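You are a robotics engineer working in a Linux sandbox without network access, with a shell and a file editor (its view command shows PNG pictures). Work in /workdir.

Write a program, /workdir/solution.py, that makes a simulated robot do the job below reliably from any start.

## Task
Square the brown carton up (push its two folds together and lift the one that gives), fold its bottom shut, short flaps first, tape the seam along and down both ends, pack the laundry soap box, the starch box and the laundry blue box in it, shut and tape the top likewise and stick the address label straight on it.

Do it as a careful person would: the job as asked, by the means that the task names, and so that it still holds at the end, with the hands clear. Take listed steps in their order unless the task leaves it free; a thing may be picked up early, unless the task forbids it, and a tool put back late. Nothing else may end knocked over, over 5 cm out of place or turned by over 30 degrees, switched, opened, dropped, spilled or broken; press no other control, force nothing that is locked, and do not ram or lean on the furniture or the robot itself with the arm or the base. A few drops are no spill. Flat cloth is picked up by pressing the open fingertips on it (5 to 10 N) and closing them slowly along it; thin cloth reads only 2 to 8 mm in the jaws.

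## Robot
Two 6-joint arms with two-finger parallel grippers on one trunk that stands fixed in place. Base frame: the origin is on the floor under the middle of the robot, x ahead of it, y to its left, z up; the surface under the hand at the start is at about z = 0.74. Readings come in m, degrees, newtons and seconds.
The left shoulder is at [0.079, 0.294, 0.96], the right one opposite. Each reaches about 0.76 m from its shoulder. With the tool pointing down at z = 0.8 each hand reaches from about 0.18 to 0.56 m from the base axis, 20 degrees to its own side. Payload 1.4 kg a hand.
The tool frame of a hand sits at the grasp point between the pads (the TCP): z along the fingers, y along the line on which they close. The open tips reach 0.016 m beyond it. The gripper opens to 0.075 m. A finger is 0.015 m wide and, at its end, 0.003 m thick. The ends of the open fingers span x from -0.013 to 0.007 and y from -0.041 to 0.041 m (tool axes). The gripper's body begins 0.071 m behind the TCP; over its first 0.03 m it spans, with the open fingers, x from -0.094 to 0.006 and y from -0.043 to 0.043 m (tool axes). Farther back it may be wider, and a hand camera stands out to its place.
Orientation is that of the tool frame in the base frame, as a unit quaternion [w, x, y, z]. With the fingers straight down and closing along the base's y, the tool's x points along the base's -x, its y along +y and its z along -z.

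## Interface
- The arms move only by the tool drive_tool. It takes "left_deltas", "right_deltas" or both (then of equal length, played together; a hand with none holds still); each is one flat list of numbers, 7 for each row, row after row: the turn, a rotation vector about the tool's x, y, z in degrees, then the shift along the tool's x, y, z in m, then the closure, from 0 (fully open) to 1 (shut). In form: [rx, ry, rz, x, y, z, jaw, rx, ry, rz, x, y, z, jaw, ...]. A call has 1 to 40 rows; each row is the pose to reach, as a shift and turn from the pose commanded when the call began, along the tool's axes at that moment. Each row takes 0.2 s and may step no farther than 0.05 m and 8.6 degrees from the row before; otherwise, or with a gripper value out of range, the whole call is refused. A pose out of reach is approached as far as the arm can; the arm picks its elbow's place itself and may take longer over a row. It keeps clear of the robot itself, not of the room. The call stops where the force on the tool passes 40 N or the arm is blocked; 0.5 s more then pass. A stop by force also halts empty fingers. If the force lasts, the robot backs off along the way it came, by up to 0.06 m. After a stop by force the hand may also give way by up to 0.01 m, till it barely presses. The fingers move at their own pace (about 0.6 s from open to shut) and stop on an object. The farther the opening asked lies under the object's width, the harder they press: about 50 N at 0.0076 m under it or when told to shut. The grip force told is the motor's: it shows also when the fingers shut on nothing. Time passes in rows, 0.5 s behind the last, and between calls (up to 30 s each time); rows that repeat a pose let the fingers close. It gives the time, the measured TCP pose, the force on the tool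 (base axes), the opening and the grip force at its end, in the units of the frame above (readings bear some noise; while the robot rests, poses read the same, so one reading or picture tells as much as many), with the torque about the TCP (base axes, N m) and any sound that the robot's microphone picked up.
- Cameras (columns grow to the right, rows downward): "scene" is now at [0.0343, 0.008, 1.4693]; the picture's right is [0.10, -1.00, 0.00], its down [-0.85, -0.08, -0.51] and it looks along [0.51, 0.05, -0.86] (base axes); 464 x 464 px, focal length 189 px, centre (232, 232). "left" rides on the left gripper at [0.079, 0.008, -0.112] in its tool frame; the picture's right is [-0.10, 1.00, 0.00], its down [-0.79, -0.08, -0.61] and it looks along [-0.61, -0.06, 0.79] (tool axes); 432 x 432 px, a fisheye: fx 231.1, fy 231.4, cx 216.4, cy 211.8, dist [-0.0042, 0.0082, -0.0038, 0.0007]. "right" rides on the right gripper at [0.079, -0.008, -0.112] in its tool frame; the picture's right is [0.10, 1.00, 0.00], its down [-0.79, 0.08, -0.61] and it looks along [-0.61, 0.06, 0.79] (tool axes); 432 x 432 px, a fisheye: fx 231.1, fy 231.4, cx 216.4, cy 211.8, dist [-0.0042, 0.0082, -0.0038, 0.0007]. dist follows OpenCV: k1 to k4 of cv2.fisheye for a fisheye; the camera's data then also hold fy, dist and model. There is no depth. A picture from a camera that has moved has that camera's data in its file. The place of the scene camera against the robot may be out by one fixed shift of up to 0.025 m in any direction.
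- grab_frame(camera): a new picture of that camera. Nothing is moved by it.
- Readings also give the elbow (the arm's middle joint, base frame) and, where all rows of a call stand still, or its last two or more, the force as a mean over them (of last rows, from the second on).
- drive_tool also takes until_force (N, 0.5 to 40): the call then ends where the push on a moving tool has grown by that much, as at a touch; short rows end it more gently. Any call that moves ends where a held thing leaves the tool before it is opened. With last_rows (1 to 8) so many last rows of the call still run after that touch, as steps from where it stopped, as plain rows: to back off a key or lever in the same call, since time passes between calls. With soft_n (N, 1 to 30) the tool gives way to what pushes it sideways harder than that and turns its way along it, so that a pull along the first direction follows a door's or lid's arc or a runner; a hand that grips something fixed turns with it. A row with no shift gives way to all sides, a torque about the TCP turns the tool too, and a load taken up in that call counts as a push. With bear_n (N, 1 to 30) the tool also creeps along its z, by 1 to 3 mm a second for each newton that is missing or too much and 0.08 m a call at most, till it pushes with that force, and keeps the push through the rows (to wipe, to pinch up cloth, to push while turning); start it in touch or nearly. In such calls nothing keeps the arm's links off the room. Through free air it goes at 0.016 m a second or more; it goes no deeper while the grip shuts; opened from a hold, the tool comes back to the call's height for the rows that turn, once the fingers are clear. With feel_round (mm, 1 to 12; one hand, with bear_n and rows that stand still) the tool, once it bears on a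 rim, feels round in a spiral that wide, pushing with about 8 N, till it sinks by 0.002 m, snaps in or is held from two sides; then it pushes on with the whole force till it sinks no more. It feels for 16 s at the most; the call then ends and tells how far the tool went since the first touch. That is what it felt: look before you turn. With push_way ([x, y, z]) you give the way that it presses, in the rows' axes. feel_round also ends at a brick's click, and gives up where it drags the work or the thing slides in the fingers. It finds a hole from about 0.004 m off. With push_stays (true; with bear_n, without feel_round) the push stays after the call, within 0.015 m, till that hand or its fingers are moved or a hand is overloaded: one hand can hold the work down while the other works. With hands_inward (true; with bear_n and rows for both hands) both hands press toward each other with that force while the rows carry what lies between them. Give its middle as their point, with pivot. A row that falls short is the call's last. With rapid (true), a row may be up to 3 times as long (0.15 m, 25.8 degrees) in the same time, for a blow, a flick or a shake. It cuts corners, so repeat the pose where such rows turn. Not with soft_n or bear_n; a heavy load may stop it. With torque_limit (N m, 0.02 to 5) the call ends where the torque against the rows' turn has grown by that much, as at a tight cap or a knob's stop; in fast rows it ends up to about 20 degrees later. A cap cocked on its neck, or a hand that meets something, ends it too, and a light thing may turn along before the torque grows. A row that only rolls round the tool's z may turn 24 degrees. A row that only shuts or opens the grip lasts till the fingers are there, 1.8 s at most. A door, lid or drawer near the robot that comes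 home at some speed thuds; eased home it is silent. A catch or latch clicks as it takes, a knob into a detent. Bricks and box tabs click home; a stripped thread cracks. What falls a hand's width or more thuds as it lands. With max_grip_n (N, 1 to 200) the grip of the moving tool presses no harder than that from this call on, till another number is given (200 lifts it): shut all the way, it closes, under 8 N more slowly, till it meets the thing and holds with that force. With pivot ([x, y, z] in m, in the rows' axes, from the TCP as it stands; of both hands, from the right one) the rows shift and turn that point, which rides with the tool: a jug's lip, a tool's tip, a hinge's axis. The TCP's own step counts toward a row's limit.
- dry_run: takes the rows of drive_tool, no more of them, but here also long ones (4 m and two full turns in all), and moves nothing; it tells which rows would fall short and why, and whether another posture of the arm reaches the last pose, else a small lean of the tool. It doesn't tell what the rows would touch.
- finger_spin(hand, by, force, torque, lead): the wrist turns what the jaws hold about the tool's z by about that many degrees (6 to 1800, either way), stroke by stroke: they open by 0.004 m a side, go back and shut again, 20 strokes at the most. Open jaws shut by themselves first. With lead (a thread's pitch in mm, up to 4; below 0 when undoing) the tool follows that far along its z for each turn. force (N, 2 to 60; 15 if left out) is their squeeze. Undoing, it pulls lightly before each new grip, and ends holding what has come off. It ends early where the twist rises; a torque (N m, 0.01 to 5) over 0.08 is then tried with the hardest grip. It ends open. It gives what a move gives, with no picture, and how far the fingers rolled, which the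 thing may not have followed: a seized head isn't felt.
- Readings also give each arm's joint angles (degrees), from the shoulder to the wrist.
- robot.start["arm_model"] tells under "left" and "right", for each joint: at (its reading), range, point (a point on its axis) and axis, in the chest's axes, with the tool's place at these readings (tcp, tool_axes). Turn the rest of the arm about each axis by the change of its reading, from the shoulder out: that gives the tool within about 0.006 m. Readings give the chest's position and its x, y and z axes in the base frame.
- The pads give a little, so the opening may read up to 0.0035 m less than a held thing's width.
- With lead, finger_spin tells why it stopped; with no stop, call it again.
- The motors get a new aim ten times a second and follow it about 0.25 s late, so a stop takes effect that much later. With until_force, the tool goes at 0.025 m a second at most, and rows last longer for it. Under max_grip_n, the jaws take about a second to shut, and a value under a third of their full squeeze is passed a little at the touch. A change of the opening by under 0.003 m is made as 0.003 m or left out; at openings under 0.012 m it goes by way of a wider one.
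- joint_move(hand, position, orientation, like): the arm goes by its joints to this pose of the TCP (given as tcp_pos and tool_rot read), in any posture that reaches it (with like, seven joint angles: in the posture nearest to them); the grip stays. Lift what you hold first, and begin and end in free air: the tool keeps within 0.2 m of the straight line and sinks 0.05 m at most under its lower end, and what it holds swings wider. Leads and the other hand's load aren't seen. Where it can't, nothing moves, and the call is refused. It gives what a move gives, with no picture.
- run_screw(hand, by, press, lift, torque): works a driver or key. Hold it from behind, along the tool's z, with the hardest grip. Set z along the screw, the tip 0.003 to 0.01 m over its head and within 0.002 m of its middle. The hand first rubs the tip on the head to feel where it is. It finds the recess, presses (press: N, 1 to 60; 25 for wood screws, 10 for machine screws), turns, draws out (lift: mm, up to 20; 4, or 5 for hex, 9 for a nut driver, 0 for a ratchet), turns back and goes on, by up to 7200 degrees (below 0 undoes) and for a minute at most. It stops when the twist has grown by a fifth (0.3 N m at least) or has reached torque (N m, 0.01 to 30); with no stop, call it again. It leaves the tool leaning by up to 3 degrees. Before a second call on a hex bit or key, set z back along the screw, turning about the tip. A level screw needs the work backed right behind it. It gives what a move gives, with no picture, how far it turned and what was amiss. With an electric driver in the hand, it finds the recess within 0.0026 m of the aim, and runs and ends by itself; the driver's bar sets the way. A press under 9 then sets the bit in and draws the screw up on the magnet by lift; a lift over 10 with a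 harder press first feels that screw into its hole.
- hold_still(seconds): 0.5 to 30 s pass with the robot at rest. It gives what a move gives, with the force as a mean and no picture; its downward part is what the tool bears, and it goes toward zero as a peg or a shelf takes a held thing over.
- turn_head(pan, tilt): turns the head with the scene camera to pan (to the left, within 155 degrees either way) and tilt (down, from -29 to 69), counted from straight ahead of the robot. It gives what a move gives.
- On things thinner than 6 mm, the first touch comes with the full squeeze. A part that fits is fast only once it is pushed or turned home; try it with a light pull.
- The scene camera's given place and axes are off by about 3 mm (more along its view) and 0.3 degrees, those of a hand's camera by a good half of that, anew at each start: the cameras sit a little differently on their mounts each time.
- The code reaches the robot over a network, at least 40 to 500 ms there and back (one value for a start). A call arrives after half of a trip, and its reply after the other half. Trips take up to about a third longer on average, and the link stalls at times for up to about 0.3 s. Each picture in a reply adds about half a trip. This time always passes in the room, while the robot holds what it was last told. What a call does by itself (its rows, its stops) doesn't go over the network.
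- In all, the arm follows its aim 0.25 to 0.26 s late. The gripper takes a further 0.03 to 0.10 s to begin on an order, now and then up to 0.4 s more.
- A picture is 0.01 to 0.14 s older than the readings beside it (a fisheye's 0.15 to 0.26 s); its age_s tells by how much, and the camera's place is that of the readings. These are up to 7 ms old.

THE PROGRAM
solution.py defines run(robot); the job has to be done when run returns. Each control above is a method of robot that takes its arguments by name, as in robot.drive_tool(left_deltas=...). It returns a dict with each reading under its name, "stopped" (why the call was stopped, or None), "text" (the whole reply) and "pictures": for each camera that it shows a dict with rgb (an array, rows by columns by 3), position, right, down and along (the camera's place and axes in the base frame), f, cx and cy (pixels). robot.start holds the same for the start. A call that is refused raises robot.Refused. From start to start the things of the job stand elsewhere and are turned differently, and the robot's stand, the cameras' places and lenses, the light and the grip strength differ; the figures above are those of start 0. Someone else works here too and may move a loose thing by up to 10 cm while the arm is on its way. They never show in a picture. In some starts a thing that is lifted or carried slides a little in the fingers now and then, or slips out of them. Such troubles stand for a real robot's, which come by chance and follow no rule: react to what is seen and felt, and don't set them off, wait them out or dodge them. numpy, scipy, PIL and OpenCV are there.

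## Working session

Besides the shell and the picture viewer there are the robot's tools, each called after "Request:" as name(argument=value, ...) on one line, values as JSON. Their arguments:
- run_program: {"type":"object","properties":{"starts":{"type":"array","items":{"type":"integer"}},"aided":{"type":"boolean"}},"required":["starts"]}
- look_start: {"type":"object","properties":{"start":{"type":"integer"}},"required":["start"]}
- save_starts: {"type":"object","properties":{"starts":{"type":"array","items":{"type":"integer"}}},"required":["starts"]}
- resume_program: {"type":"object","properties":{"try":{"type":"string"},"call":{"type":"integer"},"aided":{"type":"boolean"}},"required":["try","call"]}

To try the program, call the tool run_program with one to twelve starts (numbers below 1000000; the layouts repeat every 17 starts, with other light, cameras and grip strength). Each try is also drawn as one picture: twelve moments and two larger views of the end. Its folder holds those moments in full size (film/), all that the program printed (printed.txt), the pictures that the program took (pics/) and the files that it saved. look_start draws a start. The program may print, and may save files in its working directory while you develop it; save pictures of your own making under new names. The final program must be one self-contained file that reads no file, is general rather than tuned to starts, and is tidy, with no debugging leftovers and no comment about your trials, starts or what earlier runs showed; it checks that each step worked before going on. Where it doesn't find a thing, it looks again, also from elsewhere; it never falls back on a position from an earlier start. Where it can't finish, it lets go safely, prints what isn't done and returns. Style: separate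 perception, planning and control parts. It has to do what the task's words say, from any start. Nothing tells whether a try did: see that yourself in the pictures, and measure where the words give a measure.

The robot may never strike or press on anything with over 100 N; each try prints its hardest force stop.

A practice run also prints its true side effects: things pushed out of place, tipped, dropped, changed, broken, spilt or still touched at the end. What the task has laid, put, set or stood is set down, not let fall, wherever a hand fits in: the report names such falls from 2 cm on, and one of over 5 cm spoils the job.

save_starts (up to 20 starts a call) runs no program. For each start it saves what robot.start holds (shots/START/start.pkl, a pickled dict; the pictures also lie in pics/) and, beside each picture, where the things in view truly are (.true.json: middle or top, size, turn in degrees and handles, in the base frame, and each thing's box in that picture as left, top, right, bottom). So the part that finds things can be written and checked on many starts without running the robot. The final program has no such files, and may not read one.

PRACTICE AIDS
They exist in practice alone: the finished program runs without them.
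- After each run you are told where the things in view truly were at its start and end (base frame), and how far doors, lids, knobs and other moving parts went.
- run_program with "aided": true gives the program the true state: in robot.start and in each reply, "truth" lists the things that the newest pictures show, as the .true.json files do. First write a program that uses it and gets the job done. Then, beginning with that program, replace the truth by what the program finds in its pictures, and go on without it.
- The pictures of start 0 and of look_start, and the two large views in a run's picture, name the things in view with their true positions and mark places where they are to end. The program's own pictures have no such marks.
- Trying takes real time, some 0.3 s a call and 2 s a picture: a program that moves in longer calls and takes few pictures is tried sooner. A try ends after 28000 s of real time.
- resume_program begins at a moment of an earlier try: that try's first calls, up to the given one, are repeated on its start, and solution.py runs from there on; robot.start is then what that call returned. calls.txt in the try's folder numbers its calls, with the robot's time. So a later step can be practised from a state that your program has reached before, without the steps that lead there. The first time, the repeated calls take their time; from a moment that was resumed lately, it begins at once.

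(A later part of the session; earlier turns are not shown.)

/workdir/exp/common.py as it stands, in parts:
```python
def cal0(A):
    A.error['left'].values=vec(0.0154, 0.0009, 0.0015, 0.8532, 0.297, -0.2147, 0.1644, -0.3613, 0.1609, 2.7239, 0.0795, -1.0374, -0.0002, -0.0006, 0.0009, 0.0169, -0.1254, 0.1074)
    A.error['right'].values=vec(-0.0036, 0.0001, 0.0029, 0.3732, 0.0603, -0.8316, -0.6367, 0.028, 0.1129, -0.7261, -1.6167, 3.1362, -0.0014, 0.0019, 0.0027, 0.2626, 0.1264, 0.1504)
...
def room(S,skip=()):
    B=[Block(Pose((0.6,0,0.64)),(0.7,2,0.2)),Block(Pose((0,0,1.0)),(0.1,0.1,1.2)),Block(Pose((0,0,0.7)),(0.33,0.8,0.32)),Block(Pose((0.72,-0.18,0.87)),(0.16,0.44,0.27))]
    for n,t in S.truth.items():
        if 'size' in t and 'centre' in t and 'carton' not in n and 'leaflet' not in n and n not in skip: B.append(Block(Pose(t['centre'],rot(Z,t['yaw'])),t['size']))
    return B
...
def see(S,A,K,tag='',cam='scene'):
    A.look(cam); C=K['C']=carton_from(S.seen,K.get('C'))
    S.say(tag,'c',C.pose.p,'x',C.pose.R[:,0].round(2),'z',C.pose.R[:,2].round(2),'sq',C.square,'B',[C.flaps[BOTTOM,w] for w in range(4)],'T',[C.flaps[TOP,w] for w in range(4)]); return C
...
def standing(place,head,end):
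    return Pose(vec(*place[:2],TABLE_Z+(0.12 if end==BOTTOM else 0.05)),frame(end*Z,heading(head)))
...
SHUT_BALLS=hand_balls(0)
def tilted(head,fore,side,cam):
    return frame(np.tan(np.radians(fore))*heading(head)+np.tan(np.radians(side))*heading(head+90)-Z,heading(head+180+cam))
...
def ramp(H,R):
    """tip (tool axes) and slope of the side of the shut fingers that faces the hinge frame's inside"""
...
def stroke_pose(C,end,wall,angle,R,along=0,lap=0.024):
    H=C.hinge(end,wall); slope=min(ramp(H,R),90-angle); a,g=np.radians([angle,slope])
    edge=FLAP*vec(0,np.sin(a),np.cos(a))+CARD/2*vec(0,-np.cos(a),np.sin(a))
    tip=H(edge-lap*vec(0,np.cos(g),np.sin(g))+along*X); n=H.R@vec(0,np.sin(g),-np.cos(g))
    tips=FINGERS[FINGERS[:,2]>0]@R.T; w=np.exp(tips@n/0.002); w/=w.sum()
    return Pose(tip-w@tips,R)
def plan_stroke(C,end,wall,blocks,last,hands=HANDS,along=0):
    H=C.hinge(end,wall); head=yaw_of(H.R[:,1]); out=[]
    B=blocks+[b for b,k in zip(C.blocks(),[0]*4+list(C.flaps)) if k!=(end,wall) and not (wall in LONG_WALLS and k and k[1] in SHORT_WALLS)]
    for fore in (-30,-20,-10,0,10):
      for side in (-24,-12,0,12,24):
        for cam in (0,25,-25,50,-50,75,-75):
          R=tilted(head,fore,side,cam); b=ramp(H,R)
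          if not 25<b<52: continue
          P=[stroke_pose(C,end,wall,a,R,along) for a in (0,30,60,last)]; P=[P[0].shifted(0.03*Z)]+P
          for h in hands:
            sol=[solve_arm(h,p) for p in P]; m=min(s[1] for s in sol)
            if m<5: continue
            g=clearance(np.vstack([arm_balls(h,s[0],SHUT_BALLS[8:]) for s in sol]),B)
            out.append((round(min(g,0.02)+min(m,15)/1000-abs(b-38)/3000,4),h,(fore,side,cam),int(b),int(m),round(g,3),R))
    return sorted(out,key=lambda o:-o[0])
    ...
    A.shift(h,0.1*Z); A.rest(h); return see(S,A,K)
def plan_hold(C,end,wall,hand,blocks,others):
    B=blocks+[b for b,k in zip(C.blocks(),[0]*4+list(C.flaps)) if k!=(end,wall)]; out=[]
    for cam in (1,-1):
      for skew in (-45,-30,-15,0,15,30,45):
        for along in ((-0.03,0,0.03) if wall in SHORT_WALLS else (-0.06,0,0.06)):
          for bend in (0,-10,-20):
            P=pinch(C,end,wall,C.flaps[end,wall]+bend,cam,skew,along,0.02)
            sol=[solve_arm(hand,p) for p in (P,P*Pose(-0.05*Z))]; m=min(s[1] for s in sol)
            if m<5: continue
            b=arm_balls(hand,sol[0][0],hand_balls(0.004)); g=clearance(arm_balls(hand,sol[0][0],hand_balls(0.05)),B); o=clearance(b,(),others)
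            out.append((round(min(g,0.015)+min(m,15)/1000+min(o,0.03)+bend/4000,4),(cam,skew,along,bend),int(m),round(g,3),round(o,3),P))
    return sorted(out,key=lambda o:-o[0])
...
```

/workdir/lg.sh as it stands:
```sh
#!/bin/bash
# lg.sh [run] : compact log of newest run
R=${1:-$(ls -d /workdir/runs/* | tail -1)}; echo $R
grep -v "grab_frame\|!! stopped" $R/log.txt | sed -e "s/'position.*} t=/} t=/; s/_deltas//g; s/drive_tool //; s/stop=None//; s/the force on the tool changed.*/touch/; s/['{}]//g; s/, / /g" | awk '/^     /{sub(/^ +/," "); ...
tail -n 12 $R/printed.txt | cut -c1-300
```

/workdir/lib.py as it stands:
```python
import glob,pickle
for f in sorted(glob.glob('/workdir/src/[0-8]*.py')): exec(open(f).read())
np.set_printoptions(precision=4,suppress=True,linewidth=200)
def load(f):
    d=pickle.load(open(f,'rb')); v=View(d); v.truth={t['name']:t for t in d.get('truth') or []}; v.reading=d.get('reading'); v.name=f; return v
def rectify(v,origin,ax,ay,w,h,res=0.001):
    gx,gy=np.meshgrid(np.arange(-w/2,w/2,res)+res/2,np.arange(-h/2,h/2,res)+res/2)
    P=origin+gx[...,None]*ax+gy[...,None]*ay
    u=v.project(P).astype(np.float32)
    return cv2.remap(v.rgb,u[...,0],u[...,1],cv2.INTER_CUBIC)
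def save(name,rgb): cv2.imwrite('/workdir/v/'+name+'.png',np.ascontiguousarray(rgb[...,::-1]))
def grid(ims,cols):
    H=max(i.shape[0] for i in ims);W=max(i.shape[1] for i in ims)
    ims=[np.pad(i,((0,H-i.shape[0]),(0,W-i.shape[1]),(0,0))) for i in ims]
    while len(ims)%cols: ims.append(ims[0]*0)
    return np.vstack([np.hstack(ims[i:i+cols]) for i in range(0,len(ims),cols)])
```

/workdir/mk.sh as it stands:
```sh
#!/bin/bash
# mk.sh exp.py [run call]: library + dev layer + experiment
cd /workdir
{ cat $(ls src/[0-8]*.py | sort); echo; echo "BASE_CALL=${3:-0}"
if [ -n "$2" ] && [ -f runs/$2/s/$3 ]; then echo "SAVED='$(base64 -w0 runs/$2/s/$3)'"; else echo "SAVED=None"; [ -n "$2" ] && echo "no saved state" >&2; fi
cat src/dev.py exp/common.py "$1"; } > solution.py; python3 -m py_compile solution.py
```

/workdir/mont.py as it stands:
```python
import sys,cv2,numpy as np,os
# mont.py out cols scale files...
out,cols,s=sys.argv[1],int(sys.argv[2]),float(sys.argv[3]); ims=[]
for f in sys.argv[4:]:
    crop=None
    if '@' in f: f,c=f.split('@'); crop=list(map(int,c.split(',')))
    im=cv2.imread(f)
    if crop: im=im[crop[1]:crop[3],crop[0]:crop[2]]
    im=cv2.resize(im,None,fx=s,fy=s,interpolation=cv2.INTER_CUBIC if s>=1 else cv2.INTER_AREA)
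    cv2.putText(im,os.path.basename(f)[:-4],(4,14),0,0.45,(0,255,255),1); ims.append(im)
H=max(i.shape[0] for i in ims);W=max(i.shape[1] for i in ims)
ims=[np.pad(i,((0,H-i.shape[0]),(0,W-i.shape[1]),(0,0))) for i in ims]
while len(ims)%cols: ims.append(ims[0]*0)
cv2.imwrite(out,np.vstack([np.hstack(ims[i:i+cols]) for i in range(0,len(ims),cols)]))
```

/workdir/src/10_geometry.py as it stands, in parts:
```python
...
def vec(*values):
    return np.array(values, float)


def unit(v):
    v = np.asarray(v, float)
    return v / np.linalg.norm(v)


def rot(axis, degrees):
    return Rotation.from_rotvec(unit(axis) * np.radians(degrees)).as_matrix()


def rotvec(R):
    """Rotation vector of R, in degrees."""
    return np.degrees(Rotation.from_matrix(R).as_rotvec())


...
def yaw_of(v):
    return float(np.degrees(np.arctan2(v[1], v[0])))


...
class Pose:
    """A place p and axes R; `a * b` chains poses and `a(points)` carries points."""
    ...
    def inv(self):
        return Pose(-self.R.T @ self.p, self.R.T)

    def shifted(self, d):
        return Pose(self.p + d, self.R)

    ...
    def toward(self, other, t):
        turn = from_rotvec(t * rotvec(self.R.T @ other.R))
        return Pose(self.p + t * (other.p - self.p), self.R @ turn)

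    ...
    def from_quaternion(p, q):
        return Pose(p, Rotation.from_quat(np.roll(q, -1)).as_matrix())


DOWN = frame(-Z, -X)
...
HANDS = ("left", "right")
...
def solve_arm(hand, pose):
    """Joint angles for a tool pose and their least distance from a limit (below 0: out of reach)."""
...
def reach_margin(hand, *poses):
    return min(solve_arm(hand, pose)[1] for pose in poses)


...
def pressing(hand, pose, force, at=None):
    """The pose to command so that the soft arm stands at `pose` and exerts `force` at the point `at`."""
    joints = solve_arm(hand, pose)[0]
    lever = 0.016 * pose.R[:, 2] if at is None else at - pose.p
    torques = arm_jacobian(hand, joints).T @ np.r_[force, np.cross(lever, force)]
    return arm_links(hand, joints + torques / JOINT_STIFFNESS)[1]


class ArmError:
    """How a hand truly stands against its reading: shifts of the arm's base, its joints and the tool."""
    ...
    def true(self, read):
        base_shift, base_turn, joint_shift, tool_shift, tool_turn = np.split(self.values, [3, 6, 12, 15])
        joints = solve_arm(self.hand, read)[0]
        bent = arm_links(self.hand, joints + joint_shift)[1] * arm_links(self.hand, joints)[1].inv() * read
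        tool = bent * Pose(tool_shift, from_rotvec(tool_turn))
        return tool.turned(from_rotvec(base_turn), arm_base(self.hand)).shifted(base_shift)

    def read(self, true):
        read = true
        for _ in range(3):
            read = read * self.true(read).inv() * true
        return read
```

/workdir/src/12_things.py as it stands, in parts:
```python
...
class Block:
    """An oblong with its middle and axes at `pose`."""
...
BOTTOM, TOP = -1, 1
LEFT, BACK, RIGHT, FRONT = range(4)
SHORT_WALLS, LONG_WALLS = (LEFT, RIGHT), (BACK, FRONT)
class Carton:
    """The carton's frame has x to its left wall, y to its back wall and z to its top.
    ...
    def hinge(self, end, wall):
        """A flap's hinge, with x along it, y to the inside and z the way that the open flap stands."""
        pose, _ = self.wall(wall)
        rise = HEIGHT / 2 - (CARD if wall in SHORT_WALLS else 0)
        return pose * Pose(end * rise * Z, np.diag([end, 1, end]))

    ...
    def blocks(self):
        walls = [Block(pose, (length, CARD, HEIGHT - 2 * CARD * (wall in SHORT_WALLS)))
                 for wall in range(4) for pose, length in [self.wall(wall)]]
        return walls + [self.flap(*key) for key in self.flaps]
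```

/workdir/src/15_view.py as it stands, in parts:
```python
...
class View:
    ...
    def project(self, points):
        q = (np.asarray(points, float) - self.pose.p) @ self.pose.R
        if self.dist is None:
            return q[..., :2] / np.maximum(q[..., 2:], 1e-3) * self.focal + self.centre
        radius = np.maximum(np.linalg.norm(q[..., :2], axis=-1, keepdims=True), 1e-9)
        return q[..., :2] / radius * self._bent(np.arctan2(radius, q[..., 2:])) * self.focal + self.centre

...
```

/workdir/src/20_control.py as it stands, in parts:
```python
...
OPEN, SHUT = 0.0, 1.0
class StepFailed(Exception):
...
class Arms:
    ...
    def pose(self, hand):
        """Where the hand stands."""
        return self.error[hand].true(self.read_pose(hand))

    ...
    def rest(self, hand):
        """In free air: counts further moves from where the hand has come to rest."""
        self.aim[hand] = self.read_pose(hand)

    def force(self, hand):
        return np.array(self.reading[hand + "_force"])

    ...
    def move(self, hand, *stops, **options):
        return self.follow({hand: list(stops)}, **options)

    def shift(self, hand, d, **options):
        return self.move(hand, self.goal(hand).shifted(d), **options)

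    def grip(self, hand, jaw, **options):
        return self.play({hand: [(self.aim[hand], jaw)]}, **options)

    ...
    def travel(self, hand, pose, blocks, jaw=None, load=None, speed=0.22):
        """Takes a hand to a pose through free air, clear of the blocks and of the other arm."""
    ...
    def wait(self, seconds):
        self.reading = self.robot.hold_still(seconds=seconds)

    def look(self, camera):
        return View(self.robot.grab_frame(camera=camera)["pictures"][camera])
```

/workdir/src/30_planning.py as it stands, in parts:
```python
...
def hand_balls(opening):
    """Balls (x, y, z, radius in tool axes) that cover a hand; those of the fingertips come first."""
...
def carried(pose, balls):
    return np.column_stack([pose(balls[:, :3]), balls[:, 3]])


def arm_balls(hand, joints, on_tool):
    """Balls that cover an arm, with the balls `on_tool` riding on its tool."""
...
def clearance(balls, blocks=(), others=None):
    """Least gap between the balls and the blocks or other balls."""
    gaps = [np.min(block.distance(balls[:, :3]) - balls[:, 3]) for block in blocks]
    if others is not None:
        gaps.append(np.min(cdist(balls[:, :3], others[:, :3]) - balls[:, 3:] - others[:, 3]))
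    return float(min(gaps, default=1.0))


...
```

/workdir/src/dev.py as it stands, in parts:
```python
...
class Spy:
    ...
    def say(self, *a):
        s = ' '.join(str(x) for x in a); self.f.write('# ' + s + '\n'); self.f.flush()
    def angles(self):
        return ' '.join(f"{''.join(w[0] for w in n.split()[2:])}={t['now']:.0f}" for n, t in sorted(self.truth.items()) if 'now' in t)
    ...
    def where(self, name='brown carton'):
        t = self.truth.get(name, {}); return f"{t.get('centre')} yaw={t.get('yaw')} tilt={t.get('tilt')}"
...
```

```bash
cd /workdir && ./lg.sh
```

```text
/workdir/runs/031_start0

#  c [ 0.453  -0.1713  0.859 ] x [ 0.91 -0.41  0.  ] z [-0. -0. -1.] sq 88.2 B [0.0 -7.6 -0.0 0.1] T [0.0 0.0 0.2 0.5]
# (right (-20 -24 -50) 36 23 -0.002) ((-1 -45 0 -20) 51 0.029 0.029)
# take [47 54 54]
72 left: 16 t=96.5  L p=[0.3539 -0.1345 1.0094] F=[-3.8 3.4 -1.8] o=0.0749
73 left: 4 t=98.1  L p=[0.349 -0.1341 0.9569] F=[1.8 -0.9 1.2] o=0.0749
74 left: 2 t=99.2  L p=[0.3372 -0.1301 0.9617] F=[0.5 -1.0 -0.6] o=0.0203
75 left: 1 t=100.4  L p=[0.3355 -0.128 0.9594] F=[0.4 -2.2 0.3] o=0.0024
#  c [ 0.4571 -0.161   0.8785] x [ 0.94 -0.29  0.19] z [ 0.17 -0.09 -0.98] sq 81.6 B [0.0 -8.0 -8.0 0.1] T [0.0 0.0 0.2 0.6]
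77 right: 20 t=105.7  R p=[0.5503 -0.2018 1.036] F=[1.5 1.5 1.4] o=0.0
78 right: 8 t=108.2  R p=[0.5123 -0.1754 0.975] F=[4.3 -0.8 5.9] o=0.0
# (0 10 20 30 45 60) bbf=-8 btf=0 bw=101 fbf=-6 ftf=1 lbf=39 ltf=0 lw=79 rbf=-12 rtf=0 rw=79 [0.485 -0.089 0.869] yaw=165.0 tilt=89
79 right: 2 t=109.3  R p=[0.5125 -0.1628 0.9593] F=[4.0 -2.0 8.2] o=0.0
# (75 90) bbf=-8 btf=0 bw=104 fbf=-12 ftf=1 lbf=47 ltf=0 lw=76 rbf=-16 rtf=0 rw=76 [0.486 -0.083 0.863] yaw=169.0 tilt=89
80 right: 3 t=110.7  R p=[0.5286 -0.1648 0.9317] F=[-1.8 -0.7 13.2] o=0.0
# (105 120 135) bbf=-8 btf=0 bw=104 fbf=-16 ftf=2 lbf=55 ltf=0 lw=76 rbf=-19 rtf=0 rw=76 [0.485 -0.079 0.859] yaw=169.0 tilt=90
81 hold_still seconds: 3 t=114.4  L p=[0.3365 -0.1269 0.9596] F=[0.1 0.2 0.4] o=0.0024 R p=[0.5286 -0.1648 0.9306] F=[-0.4 -1.7 13.2] o=0.0
#  c [ 0.4552 -0.1448  0.8589] x [ 0.98 -0.19 -0.  ] z [-0. -0. -1.] sq 76.3 B [55.9 -8.0 -19.0 -16.8] T [0.0 0.0 0.2 2.5]
83 right: 5 t=116.6  R p=[0.5016 -0.1702 1.0256] F=[-0.4 -0.2 -1.0] o=0.0
#  c [ 0.4482 -0.1539  0.8617] x [ 0.96 -0.26  0.03] z [ 0.02 -0.01 -1.  ] sq 79.9 B [29.7 -8.0 -16.5 -5.6] T [0.0 -0.1 0.2 -0.8]
85 hold_still seconds: 3 t=120.7  L p=[0.3327 -0.1268 0.9593] F=[-0.3 1.3 0.3] o=0.0024 R p=[0.5017 -0.17 1.0258] F=[-1.6 -0.8 -0.7] o=0.0
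#  c [ 0.4482 -0.1539  0.8618] x [ 0.96 -0.26  0.03] z [ 0.03 -0.01 -1.  ] sq 79.9 B [29.7 -8.0 -16.5 -5.6] T [0.0 -0.1 0.2 -0.8]
87 left: 1 t=122.2  L p=[0.3346 -0.1277 0.9606] F=[0.3 0.0 -0.5] o=0.0297
88 left: 3 t=123.5  L p=[0.3438 -0.0842 0.9988] F=[0.6 -1.2 -2.1] o=0.0297
#  c [ 0.4443 -0.1544  0.859 ] x [ 0.96 -0.28 -0.  ] z [-0.  0. -1.] sq 79.7 B [29.7 -8.0 -6.9 -5.6] T [0.0 -0.1 0.2 -0.7]
```

```bash
cd /workdir && cat > t13.py <<'E'
from lib import *
exec(open('exp/common.py').read())
B=[Block(Pose((0.6,0,0.64)),(0.7,2,0.2)),Block(Pose((0,0,1.0)),(0.1,0.1,1.2)),Block(Pose((0,0,0.7)),(0.33,0.8,0.32))]
def best(C,end,wall,h):
    H=C.hinge(end,wall); head=yaw_of(H.R[:,1]); out=[]
    for fore in (-20,-25,-30,-35,-45):
      for side in (-36,-24,-12,0,12,24,36):
        for cam in (0,20,-20,40,-40,60,-60):
          R=tilted(head,fore,side,cam); b=ramp(H,R)
          if b>25: continue
          m=reach_margin(h,*[stroke_pose(C,end,wall,a,R) for a in (0,60)])
          out.append((int(m),(fore,side,cam),int(b)))
    return max(out)
for place in ((0.453,-0.171),(0.5,-0.25)):
 for head in (0,-25,-50,-70,-90,60):
    C=Carton(standing(place,head,BOTTOM))
    print(place,head,[[best(C,BOTTOM,w,h) for h in HANDS] for w in SHORT_WALLS])
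E
time python3 t13.py
```

```text
(0.453, -0.171) 0 [[(1, (-45, 36, 20), 7), (28, (-45, 36, -60), -4)], [(-5, (-20, -36, 60), 12), (3, (-20, 36, -60), 12)]]
(0.453, -0.171) -25 [[(-18, (-45, 36, 20), 7), (43, (-45, 12, -60), 10)], [(-77, (-20, -36, 60), 12), (29, (-20, 36, -20), 14)]]
(0.453, -0.171) -50 [[(-38, (-45, 0, 20), 1), (51, (-45, -24, -60), 20)], [(-146, (-20, -36, 60), 12), (50, (-25, 36, 20), 21)]]
(0.453, -0.171) -70 [[(-24, (-45, -36, -20), 7), (55, (-35, -36, -40), 21)], [(-93, (-20, 36, -60), 12), (57, (-30, 36, 40), 24)]]
(0.453, -0.171) -90 [[(-5, (-45, -36, -20), 7), (53, (-25, -36, -20), 21)], [(-34, (-20, 36, -60), 12), (54, (-45, 36, 60), 21)]]
(0.453, -0.171) 60 [[(11, (-20, 36, -20), 14), (45, (-45, -12, 60), 10)], [(8, (-45, -36, 0), 0), (28, (-20, -36, 40), 12)]]
(0.5, -0.25) 0 [[(-62, (-45, 36, -40), -5), (15, (-45, 36, -60), -4)], [(-87, (-20, -36, 60), 12), (-13, (-20, 36, -60), 12)]]
(0.5, -0.25) -25 [[(-95, (-45, 36, -20), -5), (35, (-45, 12, -60), 10)], [(-158, (-20, -36, 60), 12), (15, (-20, 36, -60), 12)]]
(0.5, -0.25) -50 [[(-121, (-45, 0, 0), 1), (51, (-45, -12, -60), 18)], [(-229, (-20, -36, 60), 12), (42, (-20, 36, -20), 14)]]
(0.5, -0.25) -70 [[(-106, (-45, -36, 20), -5), (52, (-45, -36, -60), 21)], [(-181, (-20, 36, -60), 12), (54, (-25, 36, 20), 21)]]
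(0.5, -0.25) -90 [[(-78, (-45, -36, 40), -5), (55, (-30, -36, -40), 24)], [(-122, (-20, 36, -60), 12), (50, (-35, 36, 40), 21)]]
(0.5, -0.25) 60 [[(-50, (-20, 36, -60), 12), (48, (-45, 12, 60), 18)], [(-49, (-45, -36, 60), -4), (39, (-20, -36, 20), 14)]]
real	0m6.376s
user	0m5.998s
sys	0m0.221s
```

```bash
cd /workdir && python3 - <<'E'
s=open('exp/common.py').read()
a=s.index("def plan_stroke"); b=s.index("def plan_hold")
s=s[:a]+'''def crease_moment(wall,angle): return (0.55 if wall in SHORT_WALLS else 0.8)*np.radians(0.384*angle+4.7)
def stroke_path(C,end,wall,R1,R2,along,angles):
    return [stroke_pose(C,end,wall,a,Pose(R=R1).toward(Pose(R=R2),float(np.clip((a-50)/50,0,1))).R,along,np.interp(a,[0,45,90],[0.034,0.026,0.02])) for a in angles]
def plan_stroke(C,end,wall,blocks,last,hands=HANDS):
    H=C.hinge(end,wall); head=yaw_of(H.R[:,1]); out=[]
    B=blocks+[b for b,k in zip(C.blocks(),[0]*4+list(C.flaps)) if k!=(end,wall) and not (wall in LONG_WALLS and k and k[1] in SHORT_WALLS)]
    def judge(h,P):
        sol=[solve_arm(h,p) for p in P]; m=min(s[1] for s in sol)
        return (m,-1) if m<5 else (m,clearance(np.vstack([carried(p,SHUT_BALLS[8:]) for p in P]),B))
    for h in hands:
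      for cam in (0,20,-20,40,-40,60,-60):
        first=[];second=[]
        for side in (-24,-12,0,12,24):
          for fore in (-35,-28,-21,-14,-7,0,10,20):
            R=tilted(head,fore,side,cam); b=ramp(H,R)
            for along in (-0.015,0,0.015):
              if 16<b<28: first.append((judge(h,stroke_path(C,end,wall,R,R,along,(0,25,50))),b,(fore,side),along,R))
              if fore>-20: second.append((judge(h,stroke_path(C,end,wall,R,R,along,(100,last))),b,(fore,side),along,R))
        sc=lambda j: min(j[1],0.02)+min(j[0],15)/1500
        for f in sorted(first,key=lambda f:-sc(f[0]))[:3]:
          for g in sorted([g for g in second if g[3]==f[3]],key=lambda g:-sc(g[0]))[:3]:
            j=judge(h,stroke_path(C,end,wall,f[4],g[4],f[3],(0,25,50,62,75,88,100,last)))
            out.append((round(float(sc(j)-abs(f[1]-20)/2000-abs(f[3])/5),4),h,cam,f[2],g[2],int(f[1]),int(j[0]),round(j[1],3),f[3],(f[4],g[4],f[3])))
    return sorted(out,key=lambda o:-o[0])
def stroke(S,A,K,end,wall,last,hands=HANDS,err=0*Z):
    C=K['C']; r=plan_stroke(C,end,wall,room(S),last,hands)[0]; S.say(r[:-1]); h=r[1]
    F=lambda a: 1.5+crease_moment(wall,max(a,12))/(np.interp(a,[55,80],[0.072,0.05])*np.sin(np.radians(max(a,12))))
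    Q=lambda a: stroke_path(C,end,wall,*r[-1],[a])[0].shifted(err)
    P=lambda a: pressing(h,Q(a),-F(a)*Z)
    A.travel(h,Q(0).shifted(0.025*Z),room(S)+C.blocks(),SHUT); A.rest(h)
    def go(*angs):
        if A.move(h,*[P(a) for a in angs],speed=0.06,spin=30): raise StepFailed('stop')
        S.say(angs[-1],'off',(A.pose(h).p-Q(angs[-1]).p).round(3),' '.join(x for x in S.angles().split() if 'bf' in x or 'lw' in x),S.where()[:22])
    go(0,10,20,30); go(45,60); go(75,90)
    if last>100: go(105,(105+last)/2,last)
    A.wait(2); see(S,A,K)
    A.shift(h,0.13*Z); A.rest(h); return see(S,A,K)
'''+s[b:]
open('exp/common.py','w').write(s)
E
cat > t13.py <<'E'
from lib import *
exec(open('exp/common.py').read())
B=[Block(Pose((0.6,0,0.64)),(0.7,2,0.2)),Block(Pose((0,0,1.0)),(0.1,0.1,1.2)),Block(Pose((0,0,0.7)),(0.33,0.8,0.32))]
for head in (0,-25,-50):
    C=Carton(standing((0.453,-0.171),head,BOTTOM))
    for w in (LEFT,RIGHT):
        r=plan_stroke(C,BOTTOM,w,B,130,('right',)); print(head,w,r[0][:-1]); C.flaps[BOTTOM,w]=75
E
time python3 t13.py
```

```text
0 0 (0.0078, 'right', -60, (-35, 0), (0, -12), 23, 13, 0.004, -0.015)
0 2 (0.0138, 'right', 0, (-14, 24), (10, 12), 27, 5, 0.017, -0.015)
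-25 0 (0.0162, 'right', -40, (-35, -24), (20, -24), 20, 7, 0.014, 0.015)
-25 2 (0.0231, 'right', 0, (-21, 24), (10, 12), 21, 14, 0.017, -0.015)
-50 0 (0.0209, 'right', -40, (-35, -24), (20, -24), 20, 29, 0.014, 0.015)
-50 2 (0.0276, 'right', 0, (-21, 12), (10, 0), 23, 17, 0.02, 0)
real	0m5.669s
user	0m5.637s
sys	0m0.111s
```

```bash
cd /workdir && cat > exp/e25.py <<'E'
def main(S,A,K):
    cal0(A); see(S,A,K)
    for w in (RIGHT,LEFT): stroke(S,A,K,BOTTOM,w,130,('right',))
E
./mk.sh exp/e25.py 028_start0 70
```

```text
(no output)
```

Request:
resume_program(try="028_start0", call=70, aided=true)

```text
start 0: the program ran to its end; ended at 128 s after 19 calls; force stops 0; side effects: none; picture: runs/032_start0/film.png
truly, at the start (base frame, m): brown carton middle [0.445, -0.088, 0.742], turned -88.0 degrees; laundry soap box middle [0.358, 0.17, 0.755], turned -145.0 degrees; brown carton inside top [0.403, -0.09, 0.813], turned -88.0 degrees; starch box middle [0.535, 0.088, 0.758], turned -168.0 degrees; laundry blue box middle [0.346, 0.267, 0.757], turned 44.0 degrees; address label middle [0.499, 0.217, 0.815], turned -71.0 degrees; brown carton left bottom flap middle [0.364, -0.061, 0.748], turned to 0.0 degrees (shut 90.0, open 0.0); label feeder middle [0.523, 0.225, 0.777], turned -71.0 degrees; brown carton front bottom flap middle [0.361, -0.092, 0.742], turned to 0.0 degrees (shut 90.0, open 0.0); brown carton left wall middle [0.444, -0.058, 0.748], turned to 2.0 degrees (shut 90.0, open 0.0); brown carton back bottom flap middle [0.366, -0.231, 0.751], turned to 0.0 degrees (shut 90.0, open 0.0); brown carton back wall middle [0.45, -0.228, 0.751], turned to 178.0 degrees (shut 90.0, open 0.0); brown carton left top flap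 middle [0.524, -0.055, 0.748], turned to 0.0 degrees (shut 90.0, open 0.0); brown carton front top flap middle [0.529, -0.085, 0.742], turned to 0.0 degrees (shut 90.0, open 0.0); brown carton back top flap middle [0.534, -0.225, 0.751], turned to 0.0 degrees (shut 90.0, open 0.0)
truly, at the end (base frame, m): brown carton middle [0.454, -0.034, 0.844], turned -147.0 degrees; laundry soap box middle [0.358, 0.17, 0.755], turned -145.0 degrees; brown carton inside top [0.417, -0.108, 0.839], turned -147.0 degrees; starch box middle [0.535, 0.088, 0.758], turned -168.0 degrees; laundry blue box middle [0.346, 0.267, 0.757], turned 44.0 degrees; address label middle [0.499, 0.217, 0.815], turned -71.0 degrees; brown carton right top flap middle [0.344, -0.01, 0.945], turned to 0.3 degrees (shut 90.0, open 0.0); brown carton front top flap middle [0.406, 0.035, 0.843], turned to 3.8 degrees (shut 90.0, open 0.0); brown carton right bottom flap middle [0.427, -0.137, 0.923], turned to 38.6 degrees (shut 90.0, open 0.0); brown carton right wall middle [0.388, -0.077, 0.945], turned to 86.2 degrees (shut 90.0, open 0.0); brown carton front bottom flap middle [0.5, -0.104, 0.844], turned to -1.4 degrees (shut 90.0, open 0.0); brown carton back top flap middle [0.286, -0.043, 0.843], turned to -3.4 degrees (shut 90.0, open 0.0); brown carton back bottom flap middle [0.373, -0.186, 0.843], turned to -11.0 degrees (shut 90.0, open 0.0); brown carton back wall middle [0.333, -0.112, 0.843], turned to 93.8 degrees (shut 90.0, open 0.0); brown carton left bottom flap middle [0.432, -0.121, 0.773], turned to 61.6 degrees (shut 90.0, open 0.0); brown carton left top flap middle [0.355, -0.003, 0.743], turned to 1.3 degrees (shut 90.0, open 0.0)
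truly, parts that move: brown carton left bottom flap turns from 90 (shut) to 0 (open) degrees: 0 at the start, 0 to 124.4 on the way, 61.6 at the end; brown carton front bottom flap turns from 90 (shut) to 0 (open) degrees: 0 at the start, -3.9 to 0.1 on the way, -1.4 at the end; brown carton left wall turns from 90 (shut) to 0 (open) degrees: 2 at the start, 2 to 88.3 on the way, 86.8 at the end; brown carton back bottom flap turns from 90 (shut) to 0 (open) degrees: 0 at the start, -11.4 to 0 on the way, -11 at the end; brown carton back wall turns from 90 (shut) to 0 (open) degrees: 178 at the start, 91.7 to 178 on the way, 93.8 at the end; brown carton left top flap turns from 90 (shut) to 0 (open) degrees: 0 at the start, -0.2 to 1.8 on the way, 1.3 at the end; brown carton front top flap turns from 90 (shut) to 0 (open) degrees: 0 at the start, 0 to 17 on the way, 3.8 at the end; brown carton back top flap turns from 90 (shut) to 0 (open) degrees: 0 at the start, -3.4 to 0 on the way, -3.4 at the end
```

```bash
cd /workdir && ./lg.sh
```

```text
/workdir/runs/032_start0

#  c [ 0.453  -0.1713  0.859 ] x [ 0.91 -0.41  0.  ] z [-0. -0. -1.] sq 88.2 B [0.0 -7.6 -0.0 0.1] T [0.0 0.0 0.2 0.5]
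# (0.0262 right 0 (-21 24) (-14 12) 21 15 0.022 -0.015)
72 right: 12 t=95.5  R p=[0.3224 -0.1078 1.0005] F=[0.8 -0.3 -0.1] o=0.0
73 right: 10 t=98.3  R p=[0.3549 -0.1259 0.9667] F=[-5.2 0.1 5.3] o=0.0
# 30 off [-0.004 -0.002 -0.003] bbf=-8 fbf=0 lbf=0 lw=88 rbf=20 [0.49 -0.108 0.859] 
74 right: 4 t=99.8  R p=[0.3869 -0.14 0.9392] F=[-4.4 -0.2 2.1] o=0.0
# 60 off [-0.001 -0.004 -0.007] bbf=-8 fbf=0 lbf=0 lw=88 rbf=57 [0.491 -0.107 0.859]
75 right: 4 t=101.3  R p=[0.3942 -0.1392 0.9191] F=[-5.4 0.3 8.5] o=0.0
# 90 off [-0.007  0.    -0.001] bbf=-9 fbf=0 lbf=0 lw=83 rbf=62 [0.523 -0.123 0.859]
76 right: 6 t=103.3  R p=[0.3739 -0.1264 0.9045] F=[-4.5 3.1 33.8] o=0.0
# 130 off [-0.033  0.015  0.023] bbf=-11 fbf=0 lbf=0 lw=87 rbf=83 [0.506 -0.117 0.873]
77 hold_still seconds: 2 t=106.0  L p=[0.3394 0.0711 0.9756] F=[0.1 -0.4 -1.1] o=0.0 R p=[0.3728 -0.1259 0.9049] F=[-2.7 1.7 31.3] o=0.0
#  c [ 0.4666 -0.1783  0.8742] x [ 0.86 -0.47  0.18] z [ 0.15 -0.09 -0.98] sq 86.9 B [-0.0 -11.3 83.9 0.1] T [0.0 0.0 0.2 2.7]
79 right: 5 t=108.1  R p=[0.4152 -0.1518 0.977] F=[-3.1 -1.3 -1.0] o=0.0 !! right hand out of reach approached as far as the arm can: row 5 (row 5: joint 4 at its end (1 is at the shoulder); short by 0.015 m and 0.0 degrees)
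#  c [ 0.5043 -0.2015  0.859 ] x [ 0.89 -0.46  0.  ] z [ 0.  0. -1.] sq 85.0 B [-0.0 -11.3 46.4 0.1] T [0.0 0.0 0.2 1.4]
# (0.014 right -40 (-35 -24) (10 -24) 20 14 0.005 0)
81 right: 23 t=114.7  R p=[0.621 -0.2684 1.0098] F=[0.5 -0.8 1.4] o=0.0
82 right: 10 t=117.4  R p=[0.5882 -0.2521 0.9731] F=[2.4 -1.7 8.8] o=0.0
# 30 off [ 0.003 -0.005 -0.002] bbf=-11 fbf=0 lbf=19 lw=84 rbf=46 [0.543 -0.139 0.859]
83 right: 4 t=119.0  R p=[0.5588 -0.2353 0.9423] F=[-2.1 -0.7 4.0] o=0.0
# 60 off [-0.001 -0.002 -0.005] bbf=-11 fbf=-4 lbf=57 lw=84 rbf=46 [0.542 -0.139 0.859]
84 right: 5 t=120.7  R p=[0.5641 -0.2245 0.9244] F=[-2.4 -3.9 13.3] o=0.0
# 90 off [ 0.014 -0.01   0.002] bbf=-11 fbf=-3 lbf=59 lw=85 rbf=46 [0.526 -0.121 0.859]
85 right: 6 t=122.7  R p=[0.5988 -0.2277 0.8989] F=[1.4 -2.8 24.2] o=0.0
# 130 off [ 0.04  -0.008  0.011] bbf=-11 fbf=-2 lbf=91 lw=87 rbf=46 [0.56 -0.118 0.875] 
86 hold_still seconds: 2 t=125.5  L p=[0.3394 0.0711 0.9756] F=[-0.1 -0.5 -0.4] o=0.0 R p=[0.6035 -0.2304 0.8983] F=[4.3 -2.5 16.1] o=0.0
#  c [ 0.462  -0.1431  0.8828] x [ 0.34 -0.3  -0.89] z [-0.6   0.66 -0.45] sq 86.8 B [70.2 -11.2 44.1 -1.4] T [1.8 0.0 0.2 3.8]
88 right: 5 t=127.4  R p=[0.5404 -0.2309 0.9398] F=[5.4 0.2 0.9] o=0.0 !! right hand out of reach approached as far as the arm can: row 4 (row 4: joint 4 at its end (1 is at the shoulder); short by 0.027 m and 0.0 degrees)
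#  c [ 0.3934 -0.0732  0.8435] x [ 0.06  0.04 -1.  ] z [-0.55  0.84 -0.  ] sq 86.2 B [61.6 -11.0 38.6 -1.4] T [1.3 -3.4 0.3 3.8]
```

```bash
cd /workdir && cat > exp/e26.py <<'E'
def main(S,A,K):
    cal0(A)
    L=Pose((0.33,0.06,1.03),rot(X,-55)@rot(Z,-90)@rot(Z,90)@DOWN)
    cam=L*Pose((0.079,0.008,-0.112)); 
    R=Pose((0.40,-0.06,0.93),DOWN)
    S.say(solve_arm('left',L),solve_arm('right',R))
    A.travel('right',R,room(S),SHUT); A.travel('left',L,room(S),OPEN); A.look('left')
    A.grip('right',OPEN); A.look('left')
    A.travel('right',Pose(R.p,rot(Z,90)@DOWN),room(S),OPEN); A.look('left'); A.grip('right',SHUT); A.look('left')
E
ls runs/006_*/k | head -40; python3 - <<'E'
import sys; sys.path.insert(0,'/workdir')
from lib import *
# find existing pictures where one hand's camera sees the other's fingers side-on and near
out=[]
for f in glob.glob('/workdir/runs/*/k/*_left.pkl')+glob.glob('/workdir/runs/*/k/*_right.pkl'):
    v=load(f); h='right' if f.endswith('left.pkl') else 'left'; r=v.reading
    P=Pose.from_quaternion(r[h+'_tcp_pos'],r[h+'_tool_rot']); d=P.inv()(v.pose.p); u=v.project(P.p)
    if 40<u[0]<390 and 40<u[1]<390: out.append((round(np.linalg.norm(d),2),f[14:],unit(d).round(2),u.round(),r[h+'_opening']))
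for o in sorted(out,key=lambda o:o[0])[:12]: print(o)
E
```

```text
runs/006_start0/k:
003_scene.pkl
003_scene.png
006_left.pkl
006_left.png
009_left.pkl
009_left.png
012_left.pkl
012_left.png
015_left.pkl
015_left.png
018_left.pkl
018_left.png
021_left.pkl
021_left.png
024_left.pkl
024_left.png
027_left.pkl
027_left.png
030_left.pkl
030_left.png
033_left.pkl
033_left.png
036_left.pkl
036_left.png
039_left.pkl
039_left.png
042_left.pkl
042_left.png
045_left.pkl
045_left.png
048_left.pkl
048_left.png
051_left.pkl
051_left.png
054_left.pkl
054_left.png
057_left.pkl
057_left.png
060_left.pklTraceback (most recent call last):
  File "<stdin>", line 7, in <module>
TypeError: 'NoneType' object is not subscriptable
```

```bash
cd /workdir && cat > exp/e26.py <<'E'
def main(S,A,K):
    cal0(A)
    out=[]
    A.travel('left',Pose((0.34,0.40,0.80),DOWN),room(S),SHUT)
    for x in np.arange(0.33,0.215,-0.007):
        z=out[-1][1] if out else 0.76
        A.move('left',Pose((x,0.40,z+0.012),DOWN),speed=0.06)
        st=A.move('left',Pose((x,0.40,z-0.05),DOWN),speed=0.02,until_force=3)
        P=A.pose('left'); out.append((P.p[0],P.p[2],rotvec(P.R@DOWN.T)[1],A.force('left')[2],bool(st)))
        A.shift('left',0.015*Z)
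        if P.p[2]<0.69: break
    print(np.array(out).round(4))
    A.shift('left',0.12*Z)
    L=Pose((0.36,0.10,1.0),rot(X,-60)@rot(Z,90)@DOWN); R=Pose((0.36,-0.03,0.87),DOWN)
    A.travel('right',R,room(S),SHUT); A.travel('left',L,room(S),OPEN); A.look('left')
    A.travel('right',Pose(R.p,rot(Z,90)@DOWN),room(S),OPEN); A.look('left'); A.grip('right',SHUT); A.look('left')
E
./mk.sh exp/e26.py; python3 - <<'E'
import sys; sys.path.insert(0,'/workdir')
from lib import *
L=Pose((0.36,0.10,1.0),rot(X,-60)@rot(Z,90)@DOWN); R=Pose((0.36,-0.03,0.87),DOWN)
print(solve_arm('left',L),solve_arm('right',R),solve_arm('right',Pose(R.p,rot(Z,90)@DOWN)),solve_arm('left',Pose((0.24,0.4,0.69),DOWN)))
print(L((0.079,0.008,-0.112)),L.R@vec(-0.61,-0.06,0.79), clearance(arm_balls('left',solve_arm('left',L)[0],hand_balls(0.075)),(),arm_balls('right',solve_arm('right',R)[0],hand_balls(0))))
E
```

```text
(array([  6.4622,   8.2139, 119.7936,  40.9618,  30.6246, 102.764 ]), 15.236032719867012) (array([38.1278, 40.1719, 75.349 , 64.4791, 90.    , 38.1278]), 23.520866438965385) (array([ 46.3062,  39.445 ,  76.5737,  63.9813,  90.    , -43.6938]), 24.018708001603684) (array([-24.0573,  36.2441, 141.5913,   2.1647,  90.    , -24.0573]), 33.4087091098456)
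[0.352  0.1575 1.1244] [ 0.06   -0.3792 -0.9233] 0.043678513522280145
```

```bash
cd /workdir && python3 - <<'E'
s=open('exp/e26.py').read()
a=s.index("    L=Pose")
s=s[:a]+'''    L=Pose((0.36,0.10,1.04),rot(X,-60)@rot(Z,90)@DOWN); R=Pose((0.33,0.13,0.90),rot(X,70)@DOWN)
    S.say(solve_arm('right',R),solve_arm('left',L))
    A.travel('left',L,room(S),OPEN); A.travel('right',R,room(S),SHUT); A.look('left')
    A.travel('right',R*Pose(R=rot(Z,70)),room(S),SHUT); A.look('left'); A.grip('right',OPEN); A.look('left')
'''
open('exp/e26.py','w').write(s)
import sys; sys.path.insert(0,'/workdir')
from lib import *
L=Pose((0.36,0.10,1.04),rot(X,-60)@rot(Z,90)@DOWN); R=Pose((0.33,0.13,0.90),rot(X,70)@DOWN)
for r in (R,R*Pose(R=rot(Z,70))): print(solve_arm('right',r),solve_arm('left',L)[1],clearance(arm_balls('left',solve_arm('left',L)[0],hand_balls(0.075)),(),arm_balls('right',solve_arm('right',r)[0],hand_balls(0))))
E
./mk.sh exp/e26.py
```

```text
(array([ 41.0803,  36.1119, 113.3398, -30.4701,  44.9007,  68.578 ]), 42.90073008312768) 15.236032719867012 0.03230072783346143
(array([ 42.3234,  38.6833, 122.6105, -42.8996,  45.9913, 139.4155]), -21.415506929497013) 15.236032719867012 0.02335302773620989
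```

```bash
cd /workdir && sed -i 's/rot(Z,70)/rot(Z,-90)/' exp/e26.py && ./mk.sh exp/e26.py
```

```text
(no output)
```

Request:
run_program(starts=[0], aided=true)

```text
start 0: the program ran to its end; ended at 79 s after 60 calls; force stops 0; side effects: none; picture: runs/033_start0/film.png
truly, at the start (base frame, m): brown carton middle [0.445, -0.088, 0.742], turned -88.0 degrees; laundry soap box middle [0.358, 0.17, 0.755], turned -145.0 degrees; brown carton inside top [0.403, -0.09, 0.813], turned -88.0 degrees; starch box middle [0.535, 0.088, 0.758], turned -168.0 degrees; laundry blue box middle [0.346, 0.267, 0.757], turned 44.0 degrees; address label middle [0.499, 0.217, 0.815], turned -71.0 degrees; brown carton left bottom flap middle [0.364, -0.061, 0.748], turned to 0.0 degrees (shut 90.0, open 0.0); label feeder middle [0.523, 0.225, 0.777], turned -71.0 degrees; brown carton front bottom flap middle [0.361, -0.092, 0.742], turned to 0.0 degrees (shut 90.0, open 0.0); brown carton left wall middle [0.444, -0.058, 0.748], turned to 2.0 degrees (shut 90.0, open 0.0); brown carton back bottom flap middle [0.366, -0.231, 0.751], turned to 0.0 degrees (shut 90.0, open 0.0); brown carton back wall middle [0.45, -0.228, 0.751], turned to 178.0 degrees (shut 90.0, open 0.0); brown carton left top flap middle [0.524, -0.055, 0.748], turned to 0.0 degrees (shut 90.0, open 0.0); brown carton front top flap middle [0.529, -0.085, 0.742], turned to 0.0 degrees (shut 90.0, open 0.0); brown carton back top flap middle [0.534, -0.225, 0.751], turned to 0.0 degrees (shut 90.0, open 0.0)
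truly, at the end (base frame, m): laundry soap box middle [0.358, 0.17, 0.755], turned -145.0 degrees; brown carton inside top [0.403, -0.09, 0.813], turned -88.0 degrees; starch box middle [0.535, 0.088, 0.758], turned -168.0 degrees; laundry blue box middle [0.346, 0.267, 0.757], turned 44.0 degrees; address label middle [0.499, 0.217, 0.815], turned -71.0 degrees; brown carton left bottom flap middle [0.364, -0.061, 0.748], turned to 0.0 degrees (shut 90.0, open 0.0); label feeder middle [0.523, 0.225, 0.777], turned -71.0 degrees; brown carton left wall middle [0.444, -0.058, 0.748], turned to 2.0 degrees (shut 90.0, open 0.0); brown carton front bottom flap middle [0.361, -0.092, 0.742], turned to 0.0 degrees (shut 90.0, open 0.0); brown carton left top flap middle [0.524, -0.055, 0.748], turned to 0.0 degrees (shut 90.0, open 0.0); brown carton front top flap middle [0.529, -0.085, 0.742], turned to 0.0 degrees (shut 90.0, open 0.0); brown carton back bottom flap middle [0.366, -0.231, 0.751], turned to 0.0 degrees (shut 90.0, open 0.0); brown carton back wall middle [0.45, -0.228, 0.751], turned to 178.0 degrees (shut 90.0, open 0.0); brown carton back top flap middle [0.534, -0.225, 0.751], turned to 0.0 degrees (shut 90.0, open 0.0)
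truly, parts that move: brown carton left bottom flap turns from 90 (shut) to 0 (open) degrees: 0 at the start, 0 to 0 on the way, 0 at the end; brown carton front bottom flap turns from 90 (shut) to 0 (open) degrees: 0 at the start, 0 to 0 on the way, 0 at the end; brown carton left wall turns from 90 (shut) to 0 (open) degrees: 2 at the start, 2 to 2 on the way, 2 at the end; brown carton back bottom flap turns from 90 (shut) to 0 (open) degrees: 0 at the start, 0 to 0 on the way, 0 at the end; brown carton back wall turns from 90 (shut) to 0 (open) degrees: 178 at the start, 178 to 178 on the way, 178 at the end; brown carton left top flap turns from 90 (shut) to 0 (open) degrees: 0 at the start, 0 to 0 on the way, 0 at the end; brown carton front top flap turns from 90 (shut) to 0 (open) degrees: 0 at the start, 0 to 0 on the way, 0 at the end; brown carton back top flap turns from 90 (shut) to 0 (open) degrees: 0 at the start, 0 to 0 on the way, 0 at the end
[[ 0.3296  0.7593  0.5331  1.      1.    ]
 [ 0.323   0.7593 -0.3961  1.8     1.    ]
 [ 0.3164  0.7594  0.1683  0.8     1.    ]
 [ 0.3092  0.7595 -0.1781 -0.4     1.    ]
 [ 0.3017  0.7593  0.1622  2.5     1.    ]
 [ 0.2949  0.7593 -0.1951  1.9     1.    ]
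 [ 0.288   0.7593 -0.0799  2.7     1.    ]
 [ 0.2812  0.7593  0.0244  0.7     1.    ]
 [ 0.2713  0.7533  0.5871 -1.1     1.    ]
 [ 0.2679  0.7557 -0.3336  1.1     1.    ]
 [ 0.2599  0.7626 -0.1241  0.6     1.    ]
 [ 0.2533  0.7628 -0.0136  1.3     1.    ]
 [ 0.2457  0.7624 -0.1444  2.      1.    ]
 [ 0.2387  0.7624  0.0787  1.2     1.    ]
 [ 0.2323  0.7626  0.0693  1.3     1.    ]
 [ 0.225   0.7623  0.1659  1.4     1.    ]
 [ 0.2179  0.7631 -0.3193  1.4     1.    ]]
```

```bash
cd /workdir && R=$(ls -d runs/* | tail -1); cat $R/printed.txt; tail -12 $R/log.txt | cut -c1-200; python3 mont.py v/a.png 3 1.2 $R/k/*left.png
```

```text
[[ 0.3296  0.7593  0.5331  1.      1.    ]
 [ 0.323   0.7593 -0.3961  1.8     1.    ]
 [ 0.3164  0.7594  0.1683  0.8     1.    ]
 [ 0.3092  0.7595 -0.1781 -0.4     1.    ]
 [ 0.3017  0.7593  0.1622  2.5     1.    ]
 [ 0.2949  0.7593 -0.1951  1.9     1.    ]
 [ 0.288   0.7593 -0.0799  2.7     1.    ]
 [ 0.2812  0.7593  0.0244  0.7     1.    ]
 [ 0.2713  0.7533  0.5871 -1.1     1.    ]
 [ 0.2679  0.7557 -0.3336  1.1     1.    ]
 [ 0.2599  0.7626 -0.1241  0.6     1.    ]
 [ 0.2533  0.7628 -0.0136  1.3     1.    ]
 [ 0.2457  0.7624 -0.1444  2.      1.    ]
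 [ 0.2387  0.7624  0.0787  1.2     1.    ]
 [ 0.2323  0.7626  0.0693  1.3     1.    ]
 [ 0.225   0.7623  0.1659  1.4     1.    ]
 [ 0.2179  0.7631 -0.3193  1.4     1.    ]]
# (array([ 41.0803,  36.1119, 113.3398, -30.4701,  44.9007,  68.578 ]), 42.90073008312768) (array([  6.4622,   5.2239, 113.5187,  50.2267,  30.6246, 102.764 ]), 15.236032719867012)
54 drive_tool {'left_deltas': 16} t=69.5 stop=None
     L p=[0.3513, 0.1022, 1.0424] F=[-1.7, -0.1, -0.4] o=0.0749
55 drive_tool {'right_deltas': 12} t=72.7 stop=None
     R p=[0.3268, 0.1322, 0.8888] F=[1.3, 1.9, -0.1] o=0.0
56 grab_frame {'camera': 'left'} t=None stop=None
57 drive_tool {'right_deltas': 14} t=76.8 stop=None
     R p=[0.3311, 0.1305, 0.8896] F=[-1.2, -1.7, -0.4] o=0.0
58 grab_frame {'camera': 'left'} t=None stop=None
59 drive_tool {'right_deltas': 1} t=78.5 stop=None
     R p=[0.331, 0.1312, 0.891] F=[1.0, -0.2, -0.6] o=0.0749
60 grab_frame {'camera': 'left'} t=None stop=None
```

View /workdir/v/a.png

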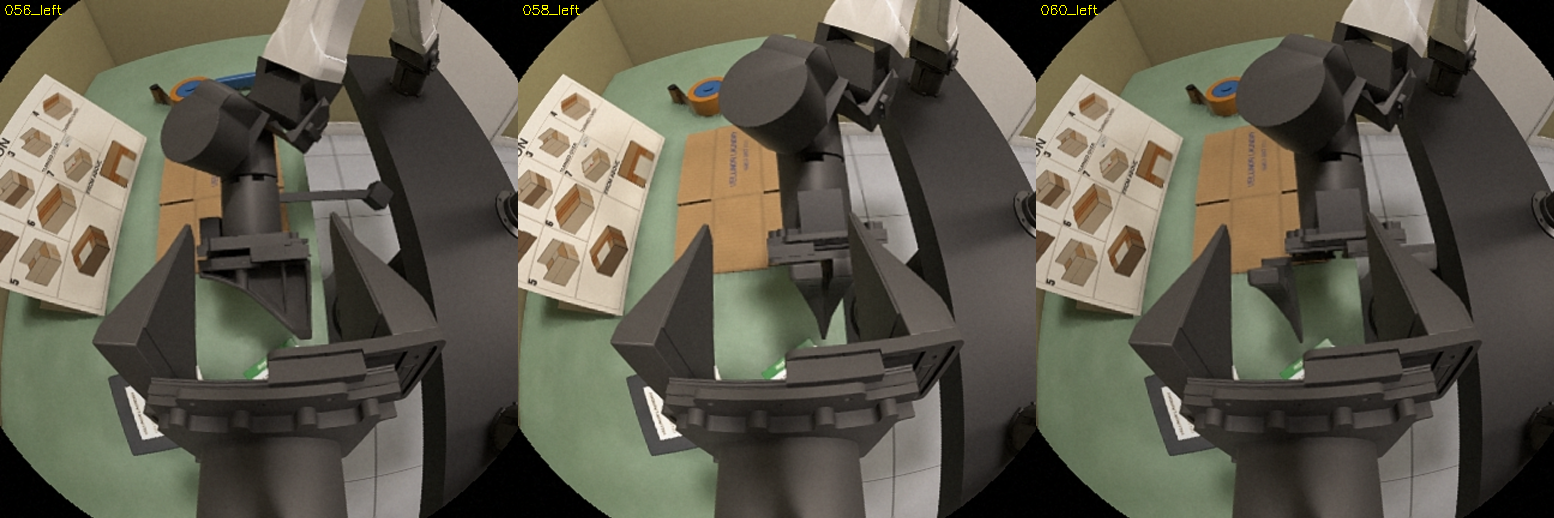

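```bash
cd /workdir && cat > t14.py <<'E'
from lib import *
exec(open('exp/common.py').read())
class A: error={h:ArmError(h) for h in HANDS}
cal0(A); ims=[]
for n,ax,off in (('056',0,0),('058',1,0),('060',1,0)):
    v=load(f'runs/033_start0/k/{n}_left.pkl'); r=v.reading
    rd={h:Pose.from_quaternion(r[h+'_tcp_pos'],r[h+'_tool_rot']) for h in HANDS}
    v.pose=A.error['left'].true(rd['left'])*rd['left'].inv()*v.pose; P=A.error['right'].true(rd['right'])
    print(P.inv()(v.pose.p))
    o=P(vec(0 if ax==0 else -0.03,0,-0.06)); res=0.0004; w,h=(0.24 if ax==0 else 0.16),0.2
    im=rectify(v,o,P.R[:,ax],P.R[:,2],w,h,res); im=(255*(im/255.)**0.55).astype(np.uint8).copy()
    for g in np.arange(-0.2,0.2,0.02):
        x=int((g+w/2)/res); y=int((g+0.06+h/2)/res); c=(255,0,0) if abs(g)<1e-6 else (255,255,0)
        im[::4,x:x+1]=c if 0<=x<im.shape[1] else im[::4,x:x+1]
        if 0<=y<im.shape[0]: im[y,::4]=c
    ims.append(im)
save('a',np.hstack(ims))
E
python3 t14.py
```

```text
[-0.0205  0.2559 -0.0655]
[-0.2588 -0.0196 -0.0653]
[-0.2573 -0.021  -0.0653]
```

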